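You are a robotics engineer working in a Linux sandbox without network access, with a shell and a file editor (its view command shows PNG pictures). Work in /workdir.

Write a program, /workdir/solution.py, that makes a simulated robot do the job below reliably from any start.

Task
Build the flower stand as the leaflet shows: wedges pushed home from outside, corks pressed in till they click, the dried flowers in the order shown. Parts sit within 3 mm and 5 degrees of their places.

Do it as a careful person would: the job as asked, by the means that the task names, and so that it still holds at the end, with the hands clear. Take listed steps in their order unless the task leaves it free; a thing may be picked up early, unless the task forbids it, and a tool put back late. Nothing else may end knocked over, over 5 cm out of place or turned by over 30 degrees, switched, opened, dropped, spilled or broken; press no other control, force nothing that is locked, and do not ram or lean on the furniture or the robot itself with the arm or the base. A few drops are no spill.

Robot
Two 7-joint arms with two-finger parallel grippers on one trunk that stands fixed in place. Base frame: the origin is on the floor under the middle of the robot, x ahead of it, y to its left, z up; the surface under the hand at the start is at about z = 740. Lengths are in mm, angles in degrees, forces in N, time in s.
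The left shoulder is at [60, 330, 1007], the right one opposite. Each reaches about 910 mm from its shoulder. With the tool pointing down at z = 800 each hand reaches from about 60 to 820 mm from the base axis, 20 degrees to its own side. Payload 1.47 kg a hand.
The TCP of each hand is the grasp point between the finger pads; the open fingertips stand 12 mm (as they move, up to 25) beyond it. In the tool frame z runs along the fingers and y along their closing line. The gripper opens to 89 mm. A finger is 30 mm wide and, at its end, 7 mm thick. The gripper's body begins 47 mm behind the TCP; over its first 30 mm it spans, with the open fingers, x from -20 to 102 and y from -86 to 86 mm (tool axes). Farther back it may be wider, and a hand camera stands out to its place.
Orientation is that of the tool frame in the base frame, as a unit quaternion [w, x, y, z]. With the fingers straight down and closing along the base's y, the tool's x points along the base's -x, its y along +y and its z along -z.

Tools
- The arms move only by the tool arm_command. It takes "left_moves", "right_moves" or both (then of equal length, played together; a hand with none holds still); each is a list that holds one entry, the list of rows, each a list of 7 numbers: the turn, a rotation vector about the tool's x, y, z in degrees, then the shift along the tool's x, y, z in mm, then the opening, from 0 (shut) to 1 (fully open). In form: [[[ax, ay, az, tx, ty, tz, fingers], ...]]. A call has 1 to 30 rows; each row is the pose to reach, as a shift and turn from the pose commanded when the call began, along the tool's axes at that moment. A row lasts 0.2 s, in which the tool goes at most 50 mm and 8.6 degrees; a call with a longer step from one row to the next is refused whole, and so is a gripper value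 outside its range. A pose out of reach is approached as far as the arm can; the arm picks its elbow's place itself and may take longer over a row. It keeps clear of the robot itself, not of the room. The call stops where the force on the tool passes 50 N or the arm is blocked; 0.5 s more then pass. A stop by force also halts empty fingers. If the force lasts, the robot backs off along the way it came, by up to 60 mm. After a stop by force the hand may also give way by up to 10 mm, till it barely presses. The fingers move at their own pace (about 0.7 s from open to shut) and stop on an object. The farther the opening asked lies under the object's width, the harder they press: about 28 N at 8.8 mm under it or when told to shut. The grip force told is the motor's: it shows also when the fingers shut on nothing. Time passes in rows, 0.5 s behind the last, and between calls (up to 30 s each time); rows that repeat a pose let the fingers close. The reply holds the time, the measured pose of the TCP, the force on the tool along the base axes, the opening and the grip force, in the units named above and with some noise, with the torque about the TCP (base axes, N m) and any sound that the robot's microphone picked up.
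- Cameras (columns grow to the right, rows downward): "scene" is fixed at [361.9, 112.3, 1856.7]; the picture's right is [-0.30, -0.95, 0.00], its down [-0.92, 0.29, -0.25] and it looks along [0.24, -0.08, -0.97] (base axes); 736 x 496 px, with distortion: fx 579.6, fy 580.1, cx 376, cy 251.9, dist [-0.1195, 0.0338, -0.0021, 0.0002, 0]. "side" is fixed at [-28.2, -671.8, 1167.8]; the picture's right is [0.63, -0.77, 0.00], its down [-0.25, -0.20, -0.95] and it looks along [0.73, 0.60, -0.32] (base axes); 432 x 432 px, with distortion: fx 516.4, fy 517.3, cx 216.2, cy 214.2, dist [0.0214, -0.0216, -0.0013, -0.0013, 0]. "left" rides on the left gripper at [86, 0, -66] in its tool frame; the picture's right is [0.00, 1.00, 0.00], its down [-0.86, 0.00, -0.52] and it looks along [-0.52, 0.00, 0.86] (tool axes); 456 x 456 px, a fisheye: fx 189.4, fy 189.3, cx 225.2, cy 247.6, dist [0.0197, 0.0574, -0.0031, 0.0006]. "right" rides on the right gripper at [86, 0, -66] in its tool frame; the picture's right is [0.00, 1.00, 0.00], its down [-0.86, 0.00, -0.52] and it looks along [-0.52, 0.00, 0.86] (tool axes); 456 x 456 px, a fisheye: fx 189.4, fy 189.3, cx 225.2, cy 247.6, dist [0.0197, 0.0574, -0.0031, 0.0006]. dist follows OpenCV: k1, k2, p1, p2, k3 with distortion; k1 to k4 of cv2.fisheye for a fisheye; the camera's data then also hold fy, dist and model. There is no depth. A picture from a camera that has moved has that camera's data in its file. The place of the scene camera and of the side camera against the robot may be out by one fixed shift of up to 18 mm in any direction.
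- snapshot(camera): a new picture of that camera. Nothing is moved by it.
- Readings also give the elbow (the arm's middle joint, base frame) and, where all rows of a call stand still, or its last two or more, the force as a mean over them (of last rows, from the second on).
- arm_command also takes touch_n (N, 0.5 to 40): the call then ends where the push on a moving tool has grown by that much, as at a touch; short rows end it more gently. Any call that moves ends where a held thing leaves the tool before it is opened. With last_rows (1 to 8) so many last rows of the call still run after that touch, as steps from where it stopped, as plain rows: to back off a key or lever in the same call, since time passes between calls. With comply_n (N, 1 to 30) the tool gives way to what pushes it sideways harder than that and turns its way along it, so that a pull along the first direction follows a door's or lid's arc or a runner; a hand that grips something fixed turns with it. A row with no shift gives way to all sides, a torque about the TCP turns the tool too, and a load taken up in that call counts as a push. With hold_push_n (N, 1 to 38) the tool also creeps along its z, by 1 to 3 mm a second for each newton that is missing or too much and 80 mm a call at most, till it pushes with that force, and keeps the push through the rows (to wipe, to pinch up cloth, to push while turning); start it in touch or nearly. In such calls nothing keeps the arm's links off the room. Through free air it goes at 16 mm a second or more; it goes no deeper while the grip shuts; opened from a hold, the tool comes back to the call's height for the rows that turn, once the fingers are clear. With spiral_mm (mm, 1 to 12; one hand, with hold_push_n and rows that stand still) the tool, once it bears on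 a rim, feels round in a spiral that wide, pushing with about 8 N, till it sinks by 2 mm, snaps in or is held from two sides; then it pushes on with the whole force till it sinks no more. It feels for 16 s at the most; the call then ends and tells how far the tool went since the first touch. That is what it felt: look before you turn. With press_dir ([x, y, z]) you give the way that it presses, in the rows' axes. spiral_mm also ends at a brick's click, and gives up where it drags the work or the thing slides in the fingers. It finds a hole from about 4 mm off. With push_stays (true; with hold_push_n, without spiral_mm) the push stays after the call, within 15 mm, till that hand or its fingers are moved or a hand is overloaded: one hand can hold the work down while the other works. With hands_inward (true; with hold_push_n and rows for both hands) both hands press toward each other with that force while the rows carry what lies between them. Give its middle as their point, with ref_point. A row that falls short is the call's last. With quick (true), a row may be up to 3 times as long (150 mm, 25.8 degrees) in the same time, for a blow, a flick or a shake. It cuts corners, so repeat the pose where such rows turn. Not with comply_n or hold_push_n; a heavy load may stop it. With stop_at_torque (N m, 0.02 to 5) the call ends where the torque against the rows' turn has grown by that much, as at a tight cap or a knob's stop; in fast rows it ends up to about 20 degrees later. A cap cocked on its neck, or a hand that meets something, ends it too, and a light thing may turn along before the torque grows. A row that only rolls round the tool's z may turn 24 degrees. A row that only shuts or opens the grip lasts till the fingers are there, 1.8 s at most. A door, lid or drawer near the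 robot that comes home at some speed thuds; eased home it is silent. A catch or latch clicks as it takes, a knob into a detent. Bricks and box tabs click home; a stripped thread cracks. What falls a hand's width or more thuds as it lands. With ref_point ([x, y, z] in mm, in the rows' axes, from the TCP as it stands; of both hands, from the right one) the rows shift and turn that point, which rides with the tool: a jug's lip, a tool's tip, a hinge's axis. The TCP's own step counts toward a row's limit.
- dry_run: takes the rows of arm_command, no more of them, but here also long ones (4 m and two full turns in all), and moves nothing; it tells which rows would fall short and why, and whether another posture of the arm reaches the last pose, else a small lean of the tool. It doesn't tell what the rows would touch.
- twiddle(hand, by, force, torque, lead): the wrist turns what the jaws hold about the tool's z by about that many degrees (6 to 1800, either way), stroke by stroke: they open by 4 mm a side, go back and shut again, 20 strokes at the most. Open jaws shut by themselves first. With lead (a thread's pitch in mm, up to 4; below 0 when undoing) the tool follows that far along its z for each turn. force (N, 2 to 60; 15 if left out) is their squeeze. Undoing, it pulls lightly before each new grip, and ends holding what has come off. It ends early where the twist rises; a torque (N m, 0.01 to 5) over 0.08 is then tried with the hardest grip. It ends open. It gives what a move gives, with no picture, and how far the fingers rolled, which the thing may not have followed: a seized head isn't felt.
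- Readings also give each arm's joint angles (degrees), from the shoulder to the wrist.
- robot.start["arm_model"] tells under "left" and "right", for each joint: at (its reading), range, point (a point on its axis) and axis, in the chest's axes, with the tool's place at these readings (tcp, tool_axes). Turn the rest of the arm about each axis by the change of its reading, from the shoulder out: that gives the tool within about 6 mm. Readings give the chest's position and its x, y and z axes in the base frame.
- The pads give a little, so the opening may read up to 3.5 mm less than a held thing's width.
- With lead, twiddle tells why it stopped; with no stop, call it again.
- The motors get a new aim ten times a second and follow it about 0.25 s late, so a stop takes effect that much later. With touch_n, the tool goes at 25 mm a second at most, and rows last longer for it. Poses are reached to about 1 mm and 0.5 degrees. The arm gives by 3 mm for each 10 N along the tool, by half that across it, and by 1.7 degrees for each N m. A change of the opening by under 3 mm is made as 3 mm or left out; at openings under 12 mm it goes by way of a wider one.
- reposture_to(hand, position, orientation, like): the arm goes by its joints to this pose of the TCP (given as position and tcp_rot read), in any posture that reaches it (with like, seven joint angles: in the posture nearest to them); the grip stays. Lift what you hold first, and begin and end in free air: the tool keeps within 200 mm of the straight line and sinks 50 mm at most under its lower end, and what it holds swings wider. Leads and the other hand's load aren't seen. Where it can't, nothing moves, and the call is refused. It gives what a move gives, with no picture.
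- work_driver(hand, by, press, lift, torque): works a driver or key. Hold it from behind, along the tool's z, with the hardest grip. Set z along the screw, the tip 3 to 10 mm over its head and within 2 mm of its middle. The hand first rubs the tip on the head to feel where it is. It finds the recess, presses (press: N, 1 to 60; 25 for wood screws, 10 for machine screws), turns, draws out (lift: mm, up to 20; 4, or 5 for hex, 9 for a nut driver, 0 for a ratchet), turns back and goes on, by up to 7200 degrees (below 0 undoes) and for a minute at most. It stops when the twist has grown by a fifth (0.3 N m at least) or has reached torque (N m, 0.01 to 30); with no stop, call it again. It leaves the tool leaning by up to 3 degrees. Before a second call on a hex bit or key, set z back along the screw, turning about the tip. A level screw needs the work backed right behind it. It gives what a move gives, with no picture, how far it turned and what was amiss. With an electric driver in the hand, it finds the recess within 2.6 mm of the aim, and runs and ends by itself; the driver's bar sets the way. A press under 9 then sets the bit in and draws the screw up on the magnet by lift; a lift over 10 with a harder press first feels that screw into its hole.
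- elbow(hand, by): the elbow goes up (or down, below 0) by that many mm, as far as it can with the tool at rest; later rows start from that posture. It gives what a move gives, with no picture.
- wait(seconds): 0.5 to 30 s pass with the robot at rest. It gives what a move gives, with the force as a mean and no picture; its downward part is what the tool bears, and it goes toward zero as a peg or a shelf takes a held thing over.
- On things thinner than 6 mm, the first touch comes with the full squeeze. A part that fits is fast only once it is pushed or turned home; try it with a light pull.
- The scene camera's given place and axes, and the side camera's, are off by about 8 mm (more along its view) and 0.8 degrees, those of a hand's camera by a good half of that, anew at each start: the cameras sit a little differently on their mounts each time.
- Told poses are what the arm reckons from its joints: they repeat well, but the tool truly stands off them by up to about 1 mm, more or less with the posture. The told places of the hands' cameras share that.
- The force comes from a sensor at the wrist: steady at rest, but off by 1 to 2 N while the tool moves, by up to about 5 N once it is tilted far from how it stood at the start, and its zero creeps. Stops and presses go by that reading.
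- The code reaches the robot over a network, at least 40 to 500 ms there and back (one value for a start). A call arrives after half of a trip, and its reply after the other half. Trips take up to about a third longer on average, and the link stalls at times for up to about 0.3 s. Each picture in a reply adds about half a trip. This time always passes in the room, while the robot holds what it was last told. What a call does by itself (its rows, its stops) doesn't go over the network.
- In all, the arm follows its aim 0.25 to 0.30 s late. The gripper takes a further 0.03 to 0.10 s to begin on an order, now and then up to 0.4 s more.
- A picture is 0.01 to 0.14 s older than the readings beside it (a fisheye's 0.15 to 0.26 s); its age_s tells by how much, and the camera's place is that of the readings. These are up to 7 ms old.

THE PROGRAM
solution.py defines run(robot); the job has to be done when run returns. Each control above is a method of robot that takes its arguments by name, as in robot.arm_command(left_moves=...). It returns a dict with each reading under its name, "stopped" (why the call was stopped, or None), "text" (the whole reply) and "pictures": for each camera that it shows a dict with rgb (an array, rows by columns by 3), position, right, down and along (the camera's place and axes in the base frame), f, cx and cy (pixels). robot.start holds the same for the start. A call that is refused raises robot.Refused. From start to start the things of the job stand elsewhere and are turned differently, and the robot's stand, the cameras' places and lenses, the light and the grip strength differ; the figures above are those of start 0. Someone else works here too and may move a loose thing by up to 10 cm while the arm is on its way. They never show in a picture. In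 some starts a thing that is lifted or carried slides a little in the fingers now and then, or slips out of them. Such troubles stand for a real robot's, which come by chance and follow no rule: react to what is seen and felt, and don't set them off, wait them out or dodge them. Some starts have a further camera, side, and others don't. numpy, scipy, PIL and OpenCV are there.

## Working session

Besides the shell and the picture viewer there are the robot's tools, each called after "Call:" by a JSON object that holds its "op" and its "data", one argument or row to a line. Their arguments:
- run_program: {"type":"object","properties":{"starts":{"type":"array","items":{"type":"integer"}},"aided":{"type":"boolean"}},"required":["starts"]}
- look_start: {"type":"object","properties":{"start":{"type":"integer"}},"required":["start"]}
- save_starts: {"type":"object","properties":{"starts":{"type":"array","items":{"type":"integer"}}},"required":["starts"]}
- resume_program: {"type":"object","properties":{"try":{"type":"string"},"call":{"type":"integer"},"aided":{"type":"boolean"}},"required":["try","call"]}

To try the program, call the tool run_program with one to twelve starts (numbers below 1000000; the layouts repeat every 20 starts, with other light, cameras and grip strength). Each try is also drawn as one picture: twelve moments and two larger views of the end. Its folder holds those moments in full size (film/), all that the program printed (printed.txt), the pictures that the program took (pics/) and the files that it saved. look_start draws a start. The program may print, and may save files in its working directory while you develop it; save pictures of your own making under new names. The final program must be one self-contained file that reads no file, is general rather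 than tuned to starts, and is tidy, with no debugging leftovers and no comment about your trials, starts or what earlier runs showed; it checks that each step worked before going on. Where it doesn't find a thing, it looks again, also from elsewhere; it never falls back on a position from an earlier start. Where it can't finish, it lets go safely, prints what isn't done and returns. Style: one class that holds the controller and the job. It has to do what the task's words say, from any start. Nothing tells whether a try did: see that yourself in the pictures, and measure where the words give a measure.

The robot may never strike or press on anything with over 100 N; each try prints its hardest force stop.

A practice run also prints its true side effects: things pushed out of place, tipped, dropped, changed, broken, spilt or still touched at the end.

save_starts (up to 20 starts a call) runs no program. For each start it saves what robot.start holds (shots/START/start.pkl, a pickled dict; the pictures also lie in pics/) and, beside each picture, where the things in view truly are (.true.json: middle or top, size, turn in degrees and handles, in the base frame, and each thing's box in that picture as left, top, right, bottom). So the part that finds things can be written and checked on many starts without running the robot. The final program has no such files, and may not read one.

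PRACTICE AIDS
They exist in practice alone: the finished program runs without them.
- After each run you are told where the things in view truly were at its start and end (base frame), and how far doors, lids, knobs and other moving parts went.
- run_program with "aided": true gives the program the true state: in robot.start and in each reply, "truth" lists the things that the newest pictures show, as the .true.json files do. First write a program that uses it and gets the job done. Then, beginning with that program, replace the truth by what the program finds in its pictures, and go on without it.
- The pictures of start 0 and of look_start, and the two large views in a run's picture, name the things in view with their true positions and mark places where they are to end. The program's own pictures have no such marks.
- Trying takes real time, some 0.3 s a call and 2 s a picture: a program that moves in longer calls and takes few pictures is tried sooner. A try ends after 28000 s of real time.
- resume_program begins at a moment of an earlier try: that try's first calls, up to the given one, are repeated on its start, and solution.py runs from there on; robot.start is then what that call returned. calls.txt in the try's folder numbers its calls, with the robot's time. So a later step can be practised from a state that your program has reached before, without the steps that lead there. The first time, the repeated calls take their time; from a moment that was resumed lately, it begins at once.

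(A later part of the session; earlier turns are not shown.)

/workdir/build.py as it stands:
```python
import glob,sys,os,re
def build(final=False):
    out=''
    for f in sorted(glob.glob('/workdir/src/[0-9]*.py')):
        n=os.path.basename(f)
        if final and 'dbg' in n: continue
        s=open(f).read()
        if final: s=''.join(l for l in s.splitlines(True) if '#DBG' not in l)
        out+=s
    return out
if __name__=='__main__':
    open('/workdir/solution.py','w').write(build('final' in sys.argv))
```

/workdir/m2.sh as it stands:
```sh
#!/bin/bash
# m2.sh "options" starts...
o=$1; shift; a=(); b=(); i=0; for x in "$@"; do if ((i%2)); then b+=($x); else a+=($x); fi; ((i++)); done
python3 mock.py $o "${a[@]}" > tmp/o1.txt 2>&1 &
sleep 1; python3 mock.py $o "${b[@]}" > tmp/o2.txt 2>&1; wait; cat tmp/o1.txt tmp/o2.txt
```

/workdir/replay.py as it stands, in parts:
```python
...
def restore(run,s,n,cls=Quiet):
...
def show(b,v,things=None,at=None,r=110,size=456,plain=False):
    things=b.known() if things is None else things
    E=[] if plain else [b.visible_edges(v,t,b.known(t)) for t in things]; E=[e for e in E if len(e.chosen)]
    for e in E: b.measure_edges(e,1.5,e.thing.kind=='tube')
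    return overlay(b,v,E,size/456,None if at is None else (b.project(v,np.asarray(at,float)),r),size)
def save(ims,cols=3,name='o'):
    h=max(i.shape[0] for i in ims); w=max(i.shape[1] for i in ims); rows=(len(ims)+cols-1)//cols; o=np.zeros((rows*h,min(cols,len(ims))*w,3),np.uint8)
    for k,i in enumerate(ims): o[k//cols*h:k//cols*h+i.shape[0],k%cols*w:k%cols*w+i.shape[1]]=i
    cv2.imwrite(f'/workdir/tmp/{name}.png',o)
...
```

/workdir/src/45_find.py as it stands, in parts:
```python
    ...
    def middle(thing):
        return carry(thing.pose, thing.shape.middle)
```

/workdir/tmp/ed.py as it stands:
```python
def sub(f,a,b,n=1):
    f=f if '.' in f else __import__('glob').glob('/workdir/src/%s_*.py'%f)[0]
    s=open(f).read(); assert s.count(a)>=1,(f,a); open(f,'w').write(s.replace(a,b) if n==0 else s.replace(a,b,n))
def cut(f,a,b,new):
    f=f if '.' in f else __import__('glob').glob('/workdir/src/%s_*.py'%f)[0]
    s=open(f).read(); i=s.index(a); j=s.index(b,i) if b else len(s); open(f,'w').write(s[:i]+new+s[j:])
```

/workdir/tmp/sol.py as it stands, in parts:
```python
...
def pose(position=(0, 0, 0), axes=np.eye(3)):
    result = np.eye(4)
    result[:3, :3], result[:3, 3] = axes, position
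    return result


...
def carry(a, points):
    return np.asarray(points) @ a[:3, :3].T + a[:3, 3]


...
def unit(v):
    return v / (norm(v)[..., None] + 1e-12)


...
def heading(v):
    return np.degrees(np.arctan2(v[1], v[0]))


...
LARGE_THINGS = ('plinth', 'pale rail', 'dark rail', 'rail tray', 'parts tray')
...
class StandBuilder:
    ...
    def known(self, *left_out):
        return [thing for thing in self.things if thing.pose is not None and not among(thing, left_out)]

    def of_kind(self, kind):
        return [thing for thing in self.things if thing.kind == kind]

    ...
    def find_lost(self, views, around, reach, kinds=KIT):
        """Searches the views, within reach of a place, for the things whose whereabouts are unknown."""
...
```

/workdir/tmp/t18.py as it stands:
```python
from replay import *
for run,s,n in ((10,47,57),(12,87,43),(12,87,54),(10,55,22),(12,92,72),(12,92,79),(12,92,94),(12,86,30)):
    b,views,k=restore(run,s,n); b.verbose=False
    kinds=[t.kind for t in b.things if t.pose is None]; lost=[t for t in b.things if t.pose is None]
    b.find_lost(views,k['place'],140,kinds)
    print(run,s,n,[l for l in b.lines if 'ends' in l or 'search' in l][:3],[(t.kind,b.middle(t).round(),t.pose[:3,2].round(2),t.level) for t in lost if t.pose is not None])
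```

```bash
cd /workdir && grep -n "def keep" -A14 src/80_dbg.py | grep -n "pickle\|extra\|\*\*" ; sed -i "s/k\['place'\]/k['extra']['place']/" tmp/t18.py; ./py tmp/t18.py;  time ./m2.sh "fast trouble" 1 3 8 13 14 17 | cut -c1-500
```

```text
1:29:    def keep(self, tag, views, **more):
2:30-        import pickle
11:39-        pickle.dump(dict(tag=tag, n=self.count, more=more, things=[strip(t) for t in self.things], edge=self.edge, breadth=self.breadth, mounts=self.mounts, whites=self.whites,
The flower stand is built.
== 1: sim 1106s cpu 52 real 66 calls 470 missing [] out [0.1, 0.2] parks 2
    402 slipped wedge | 547 moved tube
    403.0 the wedge slipped out of the fingers | 546.8 moved
The flower stand is built.
== 8: sim 1149s cpu 104 real 122 calls 476 missing [] out [-0.3, 0.3] parks 5
    389 slipped wedge | 502 slid tube
    390.5 the wedge slipped out of the fingers
The flower stand is built.
== 14: sim 1101s cpu 59 real 76 calls 468 missing [] out [0.2, 0.2] parks 1
    180 slipped dark rail | 288 gripped several ['pale rail', 'rail tray'] | 309 moved cork | 665 slipped cork | 699 slid cork | 781 moved cork
    191.5 the dark rail slipped out of the fingers | 666.0 the cork slipped out of the fingers | 781.9 moved
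Not done: bunny tail, sign (bunny tail not found).
== 3: sim 1353s cpu 64 real 83 calls 571 missing ['bunny tail', 'sign'] out [2.1, 1.7] parks 3
    150 moved cork | 837 slid lavender | 877 slipped billy button | 954 HIT gripper/table [ 701. -150.  768.] | 1054 slipped bunny tail
    878.2 the billy button slipped out of the fingers | 1054.9 the bunny tail slipped out of the fingers | 1074.6 no camera gets a view | 1128.7 no camera gets a view | 1179.2 no camera gets a view | 1235.5 no camera gets a view | 1288.1 no camera gets a view | 1340.5 no camera gets a view | 1340.5 bunny tail not found
The flower stand is built.
== 13: sim 1117s cpu 78 real 96 calls 471 missing [] out [0.0, -0.2] parks 3
    160 slipped dark rail | 283 slid wedge | 295 moved tube
    161.0 the dark rail slipped out of the fingers
The flower stand is built.
== 17: sim 1036s cpu 62 real 80 calls 459 missing [] out [-0.3, 0.2] parks 1
    275 moved cork | 461 moved cork | 816 slipped billy button
    817.1 the billy button slipped out of the fingersTraceback (most recent call last):
  File "/workdir/tmp/t18.py", line 5, in <module>
    b.find_lost(views,k['extra']['place'],140,kinds)
                      ~^^^^^^^^^
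KeyError: 'extra'

real	4m24.974s
user	8m31.101s
sys	0m7.386s
```

```bash
cd /workdir && sed -i "s/k\['extra'\]/k['more']/" tmp/t18.py; ./py tmp/t18.py; W=200 ./lg.py m 3 1040 1130 | cut -c1-200 | head -24; grep -n "def drop" -A16 mock.py
```

```text
10 47 57 ['tube ends 0.89', 'search tube 108 106 [492.7  18.  751.3] fill 0.92 edges 0.72 False'] [('tube', array([493.,  18., 751.]), array([0.01, 1.  , 0.01]), False)]
12 87 43 ['tube ends -0.94', 'search tube 81 80 [492.6  18.3 752.5] fill 0.82 edges 0.56 True'] [('tube', array([493.,  18., 753.]), array([0.01, 1.  , 0.  ]), True)]
12 87 54 ['tube ends -0.35', 'search tube 99 98 [456.5 236.2 782.5] fill 0.64 edges 0.39 False'] [('tube', array([456., 236., 783.]), array([-0.01,  0.03, -1.  ]), False)]
10 55 22 ['tube ends -0.16', 'search tube 97 94 [684.4  77.7 786. ] fill 0.91 edges 0.49 True'] [('tube', array([684.,  78., 786.]), array([ 0., -0.,  1.]), True)]
12 92 72 ['search cork 342 246 [ 453.7 -270.9  754. ] fill 0.94 edges 0.50 True'] [('cork', array([ 454., -271.,  754.]), array([-0.99,  0.16, -0.  ]), True)]
12 92 79 ['search cork 278 250 [ 453.6 -271.   754. ] fill 0.94 edges 0.47 True'] [('cork', array([ 454., -271.,  754.]), array([-0.99,  0.14,  0.  ]), True)]
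12 92 94 ['search cork 289 275 [570.2 412.2 754. ] fill 0.92 edges 0.40 True', 'search cork 14 4 [645.1 393.9 863. ] fill -0.79 edges 0.15 False', 'search cork 10 3 [634.2 307.  813. ] fill -0.13 edges 0.26 False'] [('cork', array([570., 412., 754.]), array([-0.47,  0.88, -0.  ]), True)]
12 86 30 ['search lavender 74 72 [450.  265.8 753.7] fill 0.94 edges 0.60 False'] [('lavender', array([450., 266., 754.]), array([0.1 , 0.99, 0.1 ]), False)]
1040 #431 r r18 t3 [538. -104.8 889.] l75 T None w 3.0
 lowered globe amaranth left 0.2 [0. 0. 0.]
 MOCK OPEN HIT gripper/globe amaranth
 MOCK HIT gripper/globe amaranth [538. -104. 889.]
1043 #432 r r7 [560.3 -158.5 904.6] l75 T None w 25.5
#433Lr  check glob 1.00/1.00
 PLAN bunny tail right seat 0 cost 4.6 grasp 2 [703. -339. 886.]
1048 #434 r r17 [652.1 -397.8 871.6] l73 T None w 16.0
#435Lr 1052 #436 r r14 t3 [689.9 -354.3 854.4] l73 T None w 16.0
1053 #437 r r1 [690.2 -354.2 854.5] l73 T None w 3.0
 MOCK slipped bunny tail
1054 #438 r r5 [690.2 -354.2 854.5] l73 T None w 0 left the tool
1055 SETBACK the bunny tail slipped out of the fingers
1057 #439 r r6 [690.3 -354.3 979.2] l73 T None w 89.0
1060 #440 r repost [636.8 -300.7 907.5] l28 T None w 89.0
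1063 #441 r repost [665.1 -307.7 970.3] l25 T None w 89.0
#442Lr 1069 #443 r r24 [682.9 -339.6 976.9] l0 T None w 89.0
#444Lr 1071 #445 r r1 [683. -339.6 976.8] l0 T None w 89.0
1075 #446 r repost [678.2 -382.4 970.3] l25 T None w 89.0
#447Lr  SETBACK no camera gets a view
1080 #448 l r18 [467.1 327.2 1043.9] l5 T None w 89.0
1084 #449 l r18 [532.4 158.9 973.3] l6 T None w 89.0
#450Ll 1088 #451 l r12 [643.9 185.7 973.4] l6 T None w 89.0
#452Ll 1092 #453 l r11 [610.6 277.2 973.6] l6 T None w 89.0
143:    def drop(s,t):
144-        m=t.shape; ups=(m.rests[:,None]@m.symmetries)[...,2,:3].reshape(-1,3)
145-        if len(m.symmetries)>2: ups=(m.rests@turn(Z,180-heading(t.pose[2])))[:,2,:3]
146-        up=ups[np.argmax(ups@t.pose[2,:3])]
147-        if t.kind in('tube',*FLOWERS): up=ups[1]
148-        t.pose=about(carry(t.pose,m.middle),tip_onto(t.pose[:3,:3]@up,Z))@t.pose; t.pose=moved(t.pose,Z*(TABLE-carry(t.pose,m.corners)[:,2].min())); t.level=True
149-        free=s.k.free_table([o for o in s.things if o is not t])
150-        for r in np.linspace(0,200,400):
151-            P=moved(t.pose,np.r_[s.rng.normal(size=2)*r,0])
152-            if free[cells(carry(P,m.cloud[::3]))].min()>3: t.pose=P; break
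153-    def fingers(s,h,w):
154-        T=s.T[h]; H=s.held if s.held and s.held.hand==h else None
155-        if H:
156-            if w<=s.w[h]: return
157-            s.held=None; t=H.all[0]
158-            if H.drag: s.plinth.pose=moved(s.plinth.pose,Z*(TABLE-s.plinth.pose[2,3]))
159-            else:
```

```bash
cd /workdir && cat > tmp/t19.py <<'EOF'
from replay import *
b,views,k=restore(12,86,30); t=b.of_kind('lavender')[0]
o=b.try_pose
def tp(*a):
    r=o(*a); print(b.middle(r).round(1),r.pose[:3,2].round(2),r.level,'%.2f %.2f %.2f'%(r.edges,r.fill,r.score)); return r
b.try_pose=tp
b.find_lost(views,k['more']['place'],140,['lavender']); print(k['more'],[v.pose[:3,3].round() for v in views],[x for x in b.truth if 'lav' in x['name']][0]['centre'])
print([(x.kind,x.pose[:3,3].round(),round(heading(x.pose[:,0]))) for x in b.known() if x.kind in LARGE_THINGS])
save([show(b,v,[t],at=carry(t.pose,80*Z),r=110,size=400) for v in views],3)
EOF
./py tmp/t19.py
```

```text
[449.7 267.  751. ] [-0.09 -1.    0.02] False 0.28 0.93 0.55
[448.9 267.1 747.3] [-0.09 -1.    0.04] True 0.22 0.89 0.56
[450.  265.8 753.7] [0.1  0.99 0.1 ] False 0.60 0.94 0.88
[449.2 267.2 747.3] [0.09 1.   0.04] True 0.52 0.90 0.86
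[450.  265.8 753.4] [0.1  0.99 0.09] False 0.60 0.94 0.88
[449.2 267.2 747.3] [0.09 1.   0.04] True 0.52 0.90 0.86
[449.9 265.8 752.7] [0.1  0.99 0.09] False 0.60 0.94 0.88
[449.2 267.2 747.3] [0.09 1.   0.04] True 0.52 0.90 0.86
[449.7 265.7 751.8] [0.1  0.99 0.08] False 0.60 0.95 0.88
[449.2 267.2 747.3] [0.09 1.   0.04] True 0.52 0.90 0.86
{'place': array([454.38, 265.96, 752.01])} [array([ 420.,  323., 1029.]), array([ 506.,  226., 1028.]), array([ 507.,  227., 1029.])] [444.0, 207.0, 745.0]
[('plinth', array([564.,  25., 740.]), -53), ('pale rail', array([579.,  36., 820.]), -53), ('dark rail', array([579.,  36., 782.]), -53), ('rail tray', array([656., 321., 740.]), -1), ('parts tray', array([ 600., -270.,  740.]), 0)]
```

View /workdir/tmp/o.png

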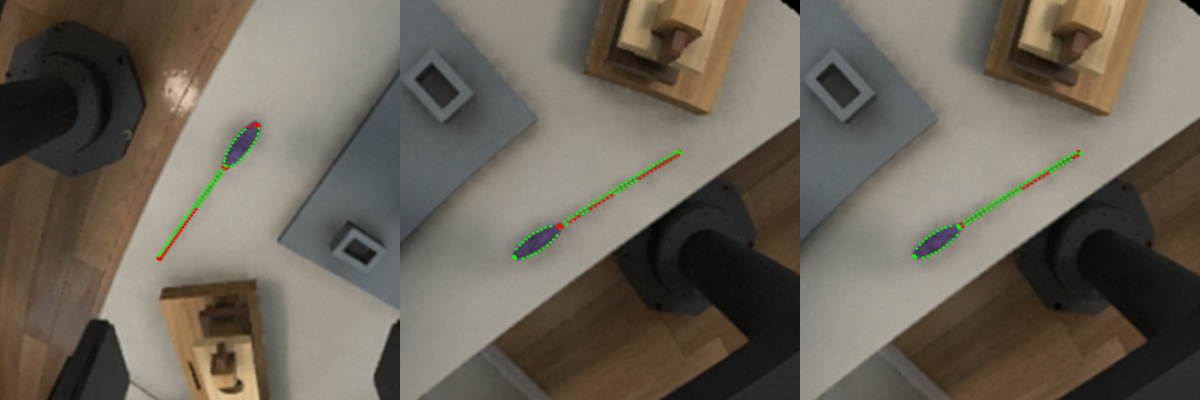

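```bash
cd /workdir; ls; wc -l src/*; grep -n "def vantages" -A48 src/55_plan.py
```

```text
__pycache__
build.py
cam.py
dev.py
exp_kin.py
exp_phys.py
exp_survey.py
explore1.py
lg.py
m2.sh
mkphys.py
mock.py
mont.py
pics
py
replay.py
run2.sh
runs
shots
solution.py
src
src_bak1
src_bak2
src_bak3
src_bak4
src_bak5
src_bak6
src_bak7
start0
tmp
truth.py
   107 src/00_head.py
   140 src/10_build.py
    84 src/12_kit.py
    37 src/14_tint.py
    58 src/15_free.py
   114 src/17_grasp.py
    15 src/25_init.py
    70 src/30_arm.py
   210 src/32_move.py
   217 src/40_see.py
   248 src/45_find.py
    94 src/50_world.py
   225 src/52_track.py
   256 src/55_plan.py
   395 src/60_job.py
    63 src/80_dbg.py
     4 src/90_run.py
    22 src/91_dbgrun.py
  2359 total
172:    def vantages(self, hands, point, count, leans=(0, 25), backs=(55, 80, 115, 160, 210)):
173-        """A hand and poses of its tool from which it sees the point closely and from different sides."""
174-        rows = np.array([(yaw, lean, back) for yaw in range(0, 360, 20) for lean in leans for back in backs])
175-        tools = np.array([tool_pose(point, yaw, lean) @ shift(-20, 0, -back) for yaw, lean, back in rows])
176-        rays = carry_all(tools, np.array([[86, 0, -66]]))[:, 0] - point
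177-        heights, cloud = self.relief(self.obstacles())[-1], gripper_cloud(WIDEST, 0)
178-        clear = self.headroom(np.maximum(heights, self.safe_height() - 20), tools, cloud) > 20
179-        hidden = self.depth(point, unit(rays), self.obstacles(), 2.0) < norm(rays)
180-        choices = []
181-        for hand in hands:
182-            costs = rows[:, 2] / 25 + 6 * hidden + self.reach_costs(hand, tools, heights)
183-            costs = np.where(clear, costs + self.random.random(len(rows)), np.inf)
184-            joints = self.postures(hand, tools)[0]
185-            chosen, total = [], 0
186-            for _ in range(count):
187-                chosen, total = chosen + [costs.argmin()], total + costs.min()
188-                costs = costs + 25 * np.maximum(0, unit(rays) @ unit(rays[chosen[-1]]) - 0.6)
189-            chosen.sort(key=lambda k: joints[k, 6] * -np.sign(self.joints(hand)[6]))
190-            choices.append((total, hand, tools[chosen]))
191-        total, hand, tools = min(choices, key=lambda choice: choice[0])
192-        if total == np.inf:
193-            raise RuntimeError('no camera gets a view')
194-        self.openings[hand] = WIDEST
195-        return hand, tools
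196-
197-    def site_costs(self, sites, free, shunned):
198-        """How unhandy it is to build with the plinth at each of the poses; it should keep off the shunned things."""
199-        parts, rails = (min(HANDS, key=lambda hand: norm(self.shoulder(hand) - self.middle(self.of_kind(kind)[0])))
200-                        if self.of_kind(kind)[0].pose is not None else side
201-                        for kind, side in (('parts tray', 'right'), ('dark rail', 'left')))
202-        row = carry_all(sites, np.array([(x, ROW_Y, 0) for x in (-135, 0, 135)]))
203-        reaches = np.c_[norm((row - self.shoulder(parts))[..., :2]) - 640,
204-                        norm((row[:, 1] - self.shoulder(rails))[:, :2]) - 650]
205-        facing = dot(sites[:, :2, 1], unit((row[:, 1] - self.shoulder(parts) * (1, 0.5, 0))[:, :2]))
206-        tall = self.free_table([thing for thing in self.known(*self.stand()) if thing.kind in FLOWERS], 0)
207-        return (((np.maximum(reaches, 0) / 30) ** 2).sum(1) + 8 * (1 - facing)
208-                + (np.maximum(0, 170 - self.free_table(shunned, 0)[cells(row)].min(1)) / 20) ** 2 * bool(shunned)
209-                + (np.maximum(0, 130 - tall[cells(row)].min(1)) / 30) ** 2
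210-                + (np.maximum(0, 45 - free[cells(carry_all(sites, self.plinth.shape.corners))].min(1)) / 18) ** 2)
211-
212-    def drag_ways(self, shunned):
213-        """Clear ways on which the plinth can slide to a handier place, the best first."""
214-        shares, start = np.linspace(0, 1, 19)[:, None], self.plinth.pose
215-        free, outline = self.free_table(self.known(*self.stand())), surface([block(244, 100, 0, 0)], 12)
216-        outline = outline[(np.abs(outline[:, :2]) > (121, 49)).any(1)].astype(np.float32)
217-        begin = np.array([*start[:2, 3], heading(start[:, 0])])
218-        ends = self.random.uniform((self.edge + 60, -220, begin[2] - 215), (720, 220, begin[2] + 215), (20000, 3))
219-        costs = self.site_costs(self.planar(ends), free, shunned) + np.abs(ends - begin) @ (0.002, 0.002, 0.003)
220-        fits = free[cells(carry_all(self.planar(ends), outline))].min(1) > 10
```

```bash
cd /workdir; cat src/52_track.py
```

```text
    def lose(self, thing):
        thing.last, thing.was = self.middle(thing), thing.pose
        thing.pose, thing.seat, thing.clear = None, None, False

    def look(self, hand):
        picture = self.robot.snapshot(camera=hand)['pictures'][hand]
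        return self.take_view(hand, picture)

    def look_from(self, hand, tool):
        self.travel(hand, tool)
        return self.look(hand)

    def survey(self):
        """Looks over the whole table with both hands for all that is lost, each time from other places."""
        if self.surveys == 6:
            self.setbacks = np.inf
            raise RuntimeError(', '.join(thing.kind for thing in self.things if thing.pose is None) + ' not found')
        self.surveys += 1
        views = [self.take_view(hand, picture) for hand, picture in self.state.get('pictures', {}).items()
                 if hand in HANDS]
        for hand, side in zip(HANDS, (1, -1)):
            self.openings[hand] = WIDEST
            scatter = (self.surveys > 1) * self.random.uniform(-50, 50, SURVEY_ROUND.shape) * (1, 1, 0)
            for offset in SURVEY_ROUND * (1, side, 1) + scatter:
                tool = tool_pose(SURVEYED[hand] + offset, heading(-offset), 6) @ shift(-86, 0, 66)
                if self.postures(hand, [tool])[1][0] < np.inf:
                    views.append(self.look_from(hand, tool))
        self.keep('survey', views)  #DBG
        if self.plinth.pose is None and not self.stand()[1:]:
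            self.calibrate(views)
        self.recheck(views)
        self.find_lost(views, np.zeros(3), np.inf)
        for thing in self.things:
            if thing.pose is None and 'tray' in thing.kind:
                thing.pose = thing.was
        self.breadth += [y for thing in self.known() for y in carry(thing.pose, thing.shape.corners)[:, 1]]
        self.note_seats()
        self.report('survey', self.things)  #DBG

    def follow_tray(self, tray, views):
        """Fits a tray anew, for it may have been pushed a little, and with it what lies on it."""
        found, corners = Record(**vars(tray)), tray.shape.corners
        free = freedom([found], tray.pose, (6, 6, 0.05), (0.02, 0.02, 2))
        borne = self.agreement(self.fit([found], views, [free], SHADE_STAGES, self.known(tray)), [found])
        self.log('tray', tray.kind, np.round([borne], 2), (found.pose - tray.pose)[:3, 3].round(1))  #DBG
        if borne > 0.35 and norm(carry(found.pose, corners) - carry(tray.pose, corners)).max() > 3.5:
            to_tray = inverse(tray.pose)
            for thing in self.known(*self.stand()):
                if np.abs(carry(to_tray, self.middle(thing))[:2]).max() < 120:
                    thing.pose = found.pose @ to_tray @ thing.pose

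    def recheck(self, views):
        """Loses those things that the views show not to be where they were."""
        for thing in self.obstacles():
            if not among(thing, self.stand()) and self.fill(thing, views) < -0.2:
                self.log('gone', thing.kind, self.fill(thing, views))  #DBG
                self.lose(thing)

    def inspect(self, sought):
        """Looks closely, from three sides, at the place where a thing was lost, for it and for others lost near by."""
        place, sought.last = sought.last, None
        place[2] = min(place[2], max(TABLE, self.relief(self.obstacles())[-1].ravel()[cells(place)]) + 30)
        hand, tools = self.vantages(HANDS, place, 3)
        views = [self.look_from(hand, tool) for tool in tools]
        self.keep('inspect', views, place=place)  #DBG
        for tray in self.known():
            if 'tray' in tray.kind and norm(self.middle(tray) - place) < 200:
                self.follow_tray(tray, views)
        self.recheck(views)
        lost = [thing for thing in self.things if thing.pose is None]
        near = [thing for thing in lost
                if thing is sought or thing.last is not None and norm((thing.last - place)[:2]) < 140]
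        self.find_lost(views, place, 140, [thing.kind for thing in near])
        for thing in lost:
            thing.clear = thing.pose is not None and norm(self.middle(thing) - place) < 60
            if thing.pose is not None or thing.last is not None and norm((thing.last - place)[:2]) < 60:
                thing.last = None
        self.note_seats()
        self.report('inspect', lost)  #DBG

    def confirm(self, thing, view):
        """Fits a thing anew just before it is taken, and makes sure that it still is where it was."""
        before, others = thing.pose, self.known(thing)
        if thing.level:
            free = freedom([thing], pose(self.middle(thing)), (2.5, 2.5, 0.3), (0.03, 0.03, 3))
        elif thing.kind in FLOWERS:
            free = freedom([thing], thing.pose @ shift(z=25), 0.7, (1, 1, 0.1))
        else:
            free = freedom([thing], pose(self.middle(thing)), 1, 1)
        self.keep('confirm', [view], thing=thing)  #DBG
        samples = self.fit([thing], [view], [free], STAGES if thing.shape.colour != 'slate' else FINE_STAGES, others)
        thing.edges, thing.fill = self.agreement(samples, [thing]), self.fill(thing, [view])
        self.log('confirm', thing.kind, 'edges %.2f fill %.2f moved %.1f' % (thing.edges, thing.fill, apart(before, thing.pose)))  #DBG
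        self.report('confirm', [thing])  #DBG
        faint = thing.clear or thing.kind == 'tube'
        doubtful = thing.edges < (0.35 if not faint else 0.3 if thing.fill < -0.1 else 0.18)
        if doubtful or norm(carry(before, thing.shape.middle) - self.middle(thing)) > 4:
            self.lose(thing)
            self.recheck([view])
            raise RuntimeError(f'the {thing.kind} is not where it was')

    # ------------------------------------------------------------ keeping track of the stand

    def nominal(self, kind, seat, short=0.0):
        """The pose of a part in its seat, or so far short of it, by the plinth alone."""
        return self.plinth.pose @ STEPS[kind].seats[seat] @ pose(short * unit(STEPS[kind].entry))

    def holder(self, kind, seat):
        """The part of the stand that takes a part in this seat."""
        return min([thing for thing in self.stand() if thing.kind == STEPS[kind].into] or [self.plinth],
                   key=lambda thing: apart(thing.pose, self.nominal(kind, seat)))

    def seat_pose(self, kind, seat, short=0.0):
        """The pose of a part in its seat, or so far short of it, by the part that takes it."""
        holder = self.holder(kind, seat)
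        off = pose() if holder is self.plinth else holder.pose @ inverse(self.nominal(holder.kind, holder.seat))
        return off @ self.nominal(kind, seat, short)

    def free_seats(self, kind):
        taken = [thing.seat for thing in self.of_kind(kind)]
        return [seat for seat in range(len(STEPS[kind].seats)) if seat not in taken]

    def note_seats(self):
        """Counts those things to the stand that were found in a seat."""
        for thing in self.obstacles():
            if thing.kind in STEPS and thing.seat is None and self.plinth.pose is not None:
                for seat in self.free_seats(thing.kind):
                    off = inverse(self.nominal(thing.kind, seat)) @ thing.pose
                    slack = 9 if thing.kind in ('wedge', 'tube', *FLOWERS) else 4.5
                    if norm(carry(off, thing.shape.middle) - thing.shape.middle) < slack and off[2, 2] > 0.99:
                        thing.seat, thing.pose = seat, self.nominal(thing.kind, seat)
                        if thing.kind == 'wedge':
                            thing.short, thing.home = max(0, off[0, 3]), thing.home and off[0, 3] < 2

    def fit_stand(self, place, views, stages, taken=None):
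        """Fits the stand to the views from this pose of the plinth, and with it the load if it is taken so."""
        parts, before = self.stand(), [thing.pose for thing in self.things]
        self.plinth.pose = pose((*place[:2, 3], TABLE)) @ turn(Z, heading(place[:, 0]))
        for thing in parts[1:]:
            thing.pose = self.nominal(thing.kind, thing.seat, thing.short)
        freedoms = [freedom(parts, self.plinth.pose, (4, 4, 0.5), (0.15, 0.15, 3))]
        freedoms += [freedom([thing], thing.pose, *STEPS[thing.kind].slack) for thing in parts[1:]]
        freedoms += [freedom([view], None, 0.7, 0.15) for view in views[1:]]
        if taken is not None:
            thing, tool = self.load.thing, self.tool(self.load.hand)
            thing.pose, parts = tool @ inverse(taken), parts + [thing]
            freedoms.append(freedom([thing], tool @ shift(z=15), (0.6, 0.4, 0.6), (0.3, 0.5, 0.3)))
        samples = self.fit(parts, views, freedoms, stages, self.known(*parts))
        result = Record(score=self.agreement(samples, parts), parts=parts, poses=[thing.pose for thing in parts],
                        edges=[self.agreement(samples, [thing]) for thing in parts], taken=taken,
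                        seen=[sum(edges.trust.sum() for edges in samples if edges.thing is thing) for thing in parts])
        for thing, old in zip(self.things, before):
            thing.pose = old
        return result

    def search_stand(self, views):
        """The pose of the plinth, some way from where it was, in which the whole stand best matches the views."""
        parts, poses = self.stand()[:7], self.plinth.pose[None]
        for view in views:
            self.cover(view, [])
        for size, count in ((70, 1500), (25, 100), (10, 50), (4, 50)):
            steps = size * self.random.normal(size=(count * len(poses), 3))
            poses = np.repeat(poses, count, 0) @ motions(steps * (1, 1, 0), steps * (0, 0, 0.4))
            gains = sum(self.silhouette(thing.shape, poses @ inverse(self.plinth.pose) @ thing.pose, views, 2)[0]
                        for thing in parts)
            poses = poses[np.argsort(-gains)[:6]]
        return poses[0]

    def slid_grasp(self, views, stages):
        """How the load sits in the hand if it is free to have slid and swung between the fingers."""
        thing, tool = Record(**vars(self.load.thing)), self.tool(self.load.hand)
        free = freedom([thing], tool @ shift(z=15), (4, 0.4, 4), (0.4, 8, 0.4))
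        self.fit([thing], views, [free], stages, self.obstacles())
        return inverse(thing.pose) @ tool

    def sight(self, views, *guesses):
        """Finds the stand, and what a hand holds, precisely; returns whether enough of the stand was in view."""
        self.keep('sight', views, guesses=guesses)  #DBG
        start, taken = self.plinth.pose, self.load.taken if self.load else None
        fits = [self.fit_stand(place, views, FINE_STAGES, taken) for place in (start, *guesses)]
        if self.load and sum(fits[0].seen[:-1]) < 60:
            self.log('sight skipped', round(sum(fits[0].seen[:-1])))  #DBG
            return False
        for searching in (False, True):
            best = max(fits, key=lambda fit: fit.score)
            if not searching or best.score < 0.4:
                place = self.fit_stand(self.search_stand(views) if searching else start, views, WIDE_STAGES).poses[0]
                fits.append(self.fit_stand(place, views, FINE_STAGES, taken))
                fits[-1].score -= 0.01 + 5 / (sum(fits[-1].seen) + 5)
        best = max(fits, key=lambda fit: fit.score)
        if self.load and self.load.thing.kind not in FLOWERS:
            slid = max((self.fit_stand(best.poses[0], views, FINE_STAGES, self.slid_grasp(views, stages))
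                        for stages in (WIDE_STAGES, SHADE_STAGES)), key=lambda fit: fit.edges[-1])
            self.log('slid', '%.2f %.2f' % (best.edges[-1], slid.edges[-1]), (slid.poses[-1] - best.poses[-1])[:3, 3].round(1), turn_between(best.poses[-1], slid.poses[-1]).round(1))  #DBG
            plain = slid.seen[-1] > (50 if self.load.thing.kind == 'post' else 15)
            if plain and slid.edges[-1] > best.edges[-1] + (0.1 if self.load.missed else 0.2):
                best = slid
        self.log('sight', ' '.join('%.2f' % fit.score for fit in fits), 'SLID' * (best.taken is not taken), 'moved %.1f' % apart(start, best.poses[0]), ' '.join('%s %.2f/%d' % (thing.kind[:4], e, n) for thing, e, n in zip(best.parts, best.edges, best.seen)))  #DBG
        if best.score < 0.25:
            raise RuntimeError('the stand is not to be made out')
        for thing, place, edges, seen in zip(best.parts, best.poses, best.edges, best.seen):
            thing.pose, thing.edges, thing.seen = place, edges, seen
        if self.load:
            self.load.grasp.pose, self.load.taken = inverse(best.poses[-1]) @ self.tool(self.load.hand), best.taken
        self.report('sight', [best.parts[0], best.parts[-1]])  #DBG
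        return True

    def is_missing(self, thing, views, closely):
        """Whether the views speak against a part being in its seat; glass is too faint there to tell."""
        fill = self.fill(thing, views)
        if thing.kind == 'tube' or not closely:
            return thing.kind != 'tube' and fill < -0.45 and thing.edges < 0.2
        return (thing.edges < 0.3 and fill < -0.1 or thing.edges < 0.47 and fill < -0.45
                or thing.kind == 'post' and thing.edges < 0.18 and thing.seen > 25)

    def check_seated(self, things, views):
        """Makes sure that these parts are to be seen in their seats."""
        self.sight(views)
        self.log('check', ' '.join('%s %.2f/%.2f' % (thing.kind[:4], thing.edges, self.fill(thing, views)) for thing in things))  #DBG
        missing = [thing for thing in things if self.is_missing(thing, views, len(things) == 1)]
        for thing in missing:
            self.lose(thing)
        if missing:
            raise RuntimeError(f'the {missing[0].kind} is not in its seat')
```

```bash
cd /workdir; cat > tmp/e1.py <<'EOF'
exec(open('/workdir/tmp/ed.py').read())
sub('55', """                costs = costs + 25 * np.maximum(0, unit(rays) @ unit(rays[chosen[-1]]) - 0.6)
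""", """                costs = costs + np.interp(unit(rays) @ unit(rays[chosen[-1]]), (0.6, 0.96, 1), (0, 9, 24))
""")
EOF
python3 tmp/e1.py; python3 build.py; cp -r src src_bak8; python3 tmp/lint.py; timeout 500 ./m2.sh fast 3 7 | cut -c1-300
```

```text
once: ['run', '__init__']
2243 lines
The flower stand is built.
== 3: sim 1032s cpu 64 real 84 calls 427 missing [] out [0.1, -0.1] parks 2
    
    
The flower stand is built.
== 7: sim 1156s cpu 85 real 104 calls 477 missing [] out [-0.1, 0.1] parks 3
    
    
```

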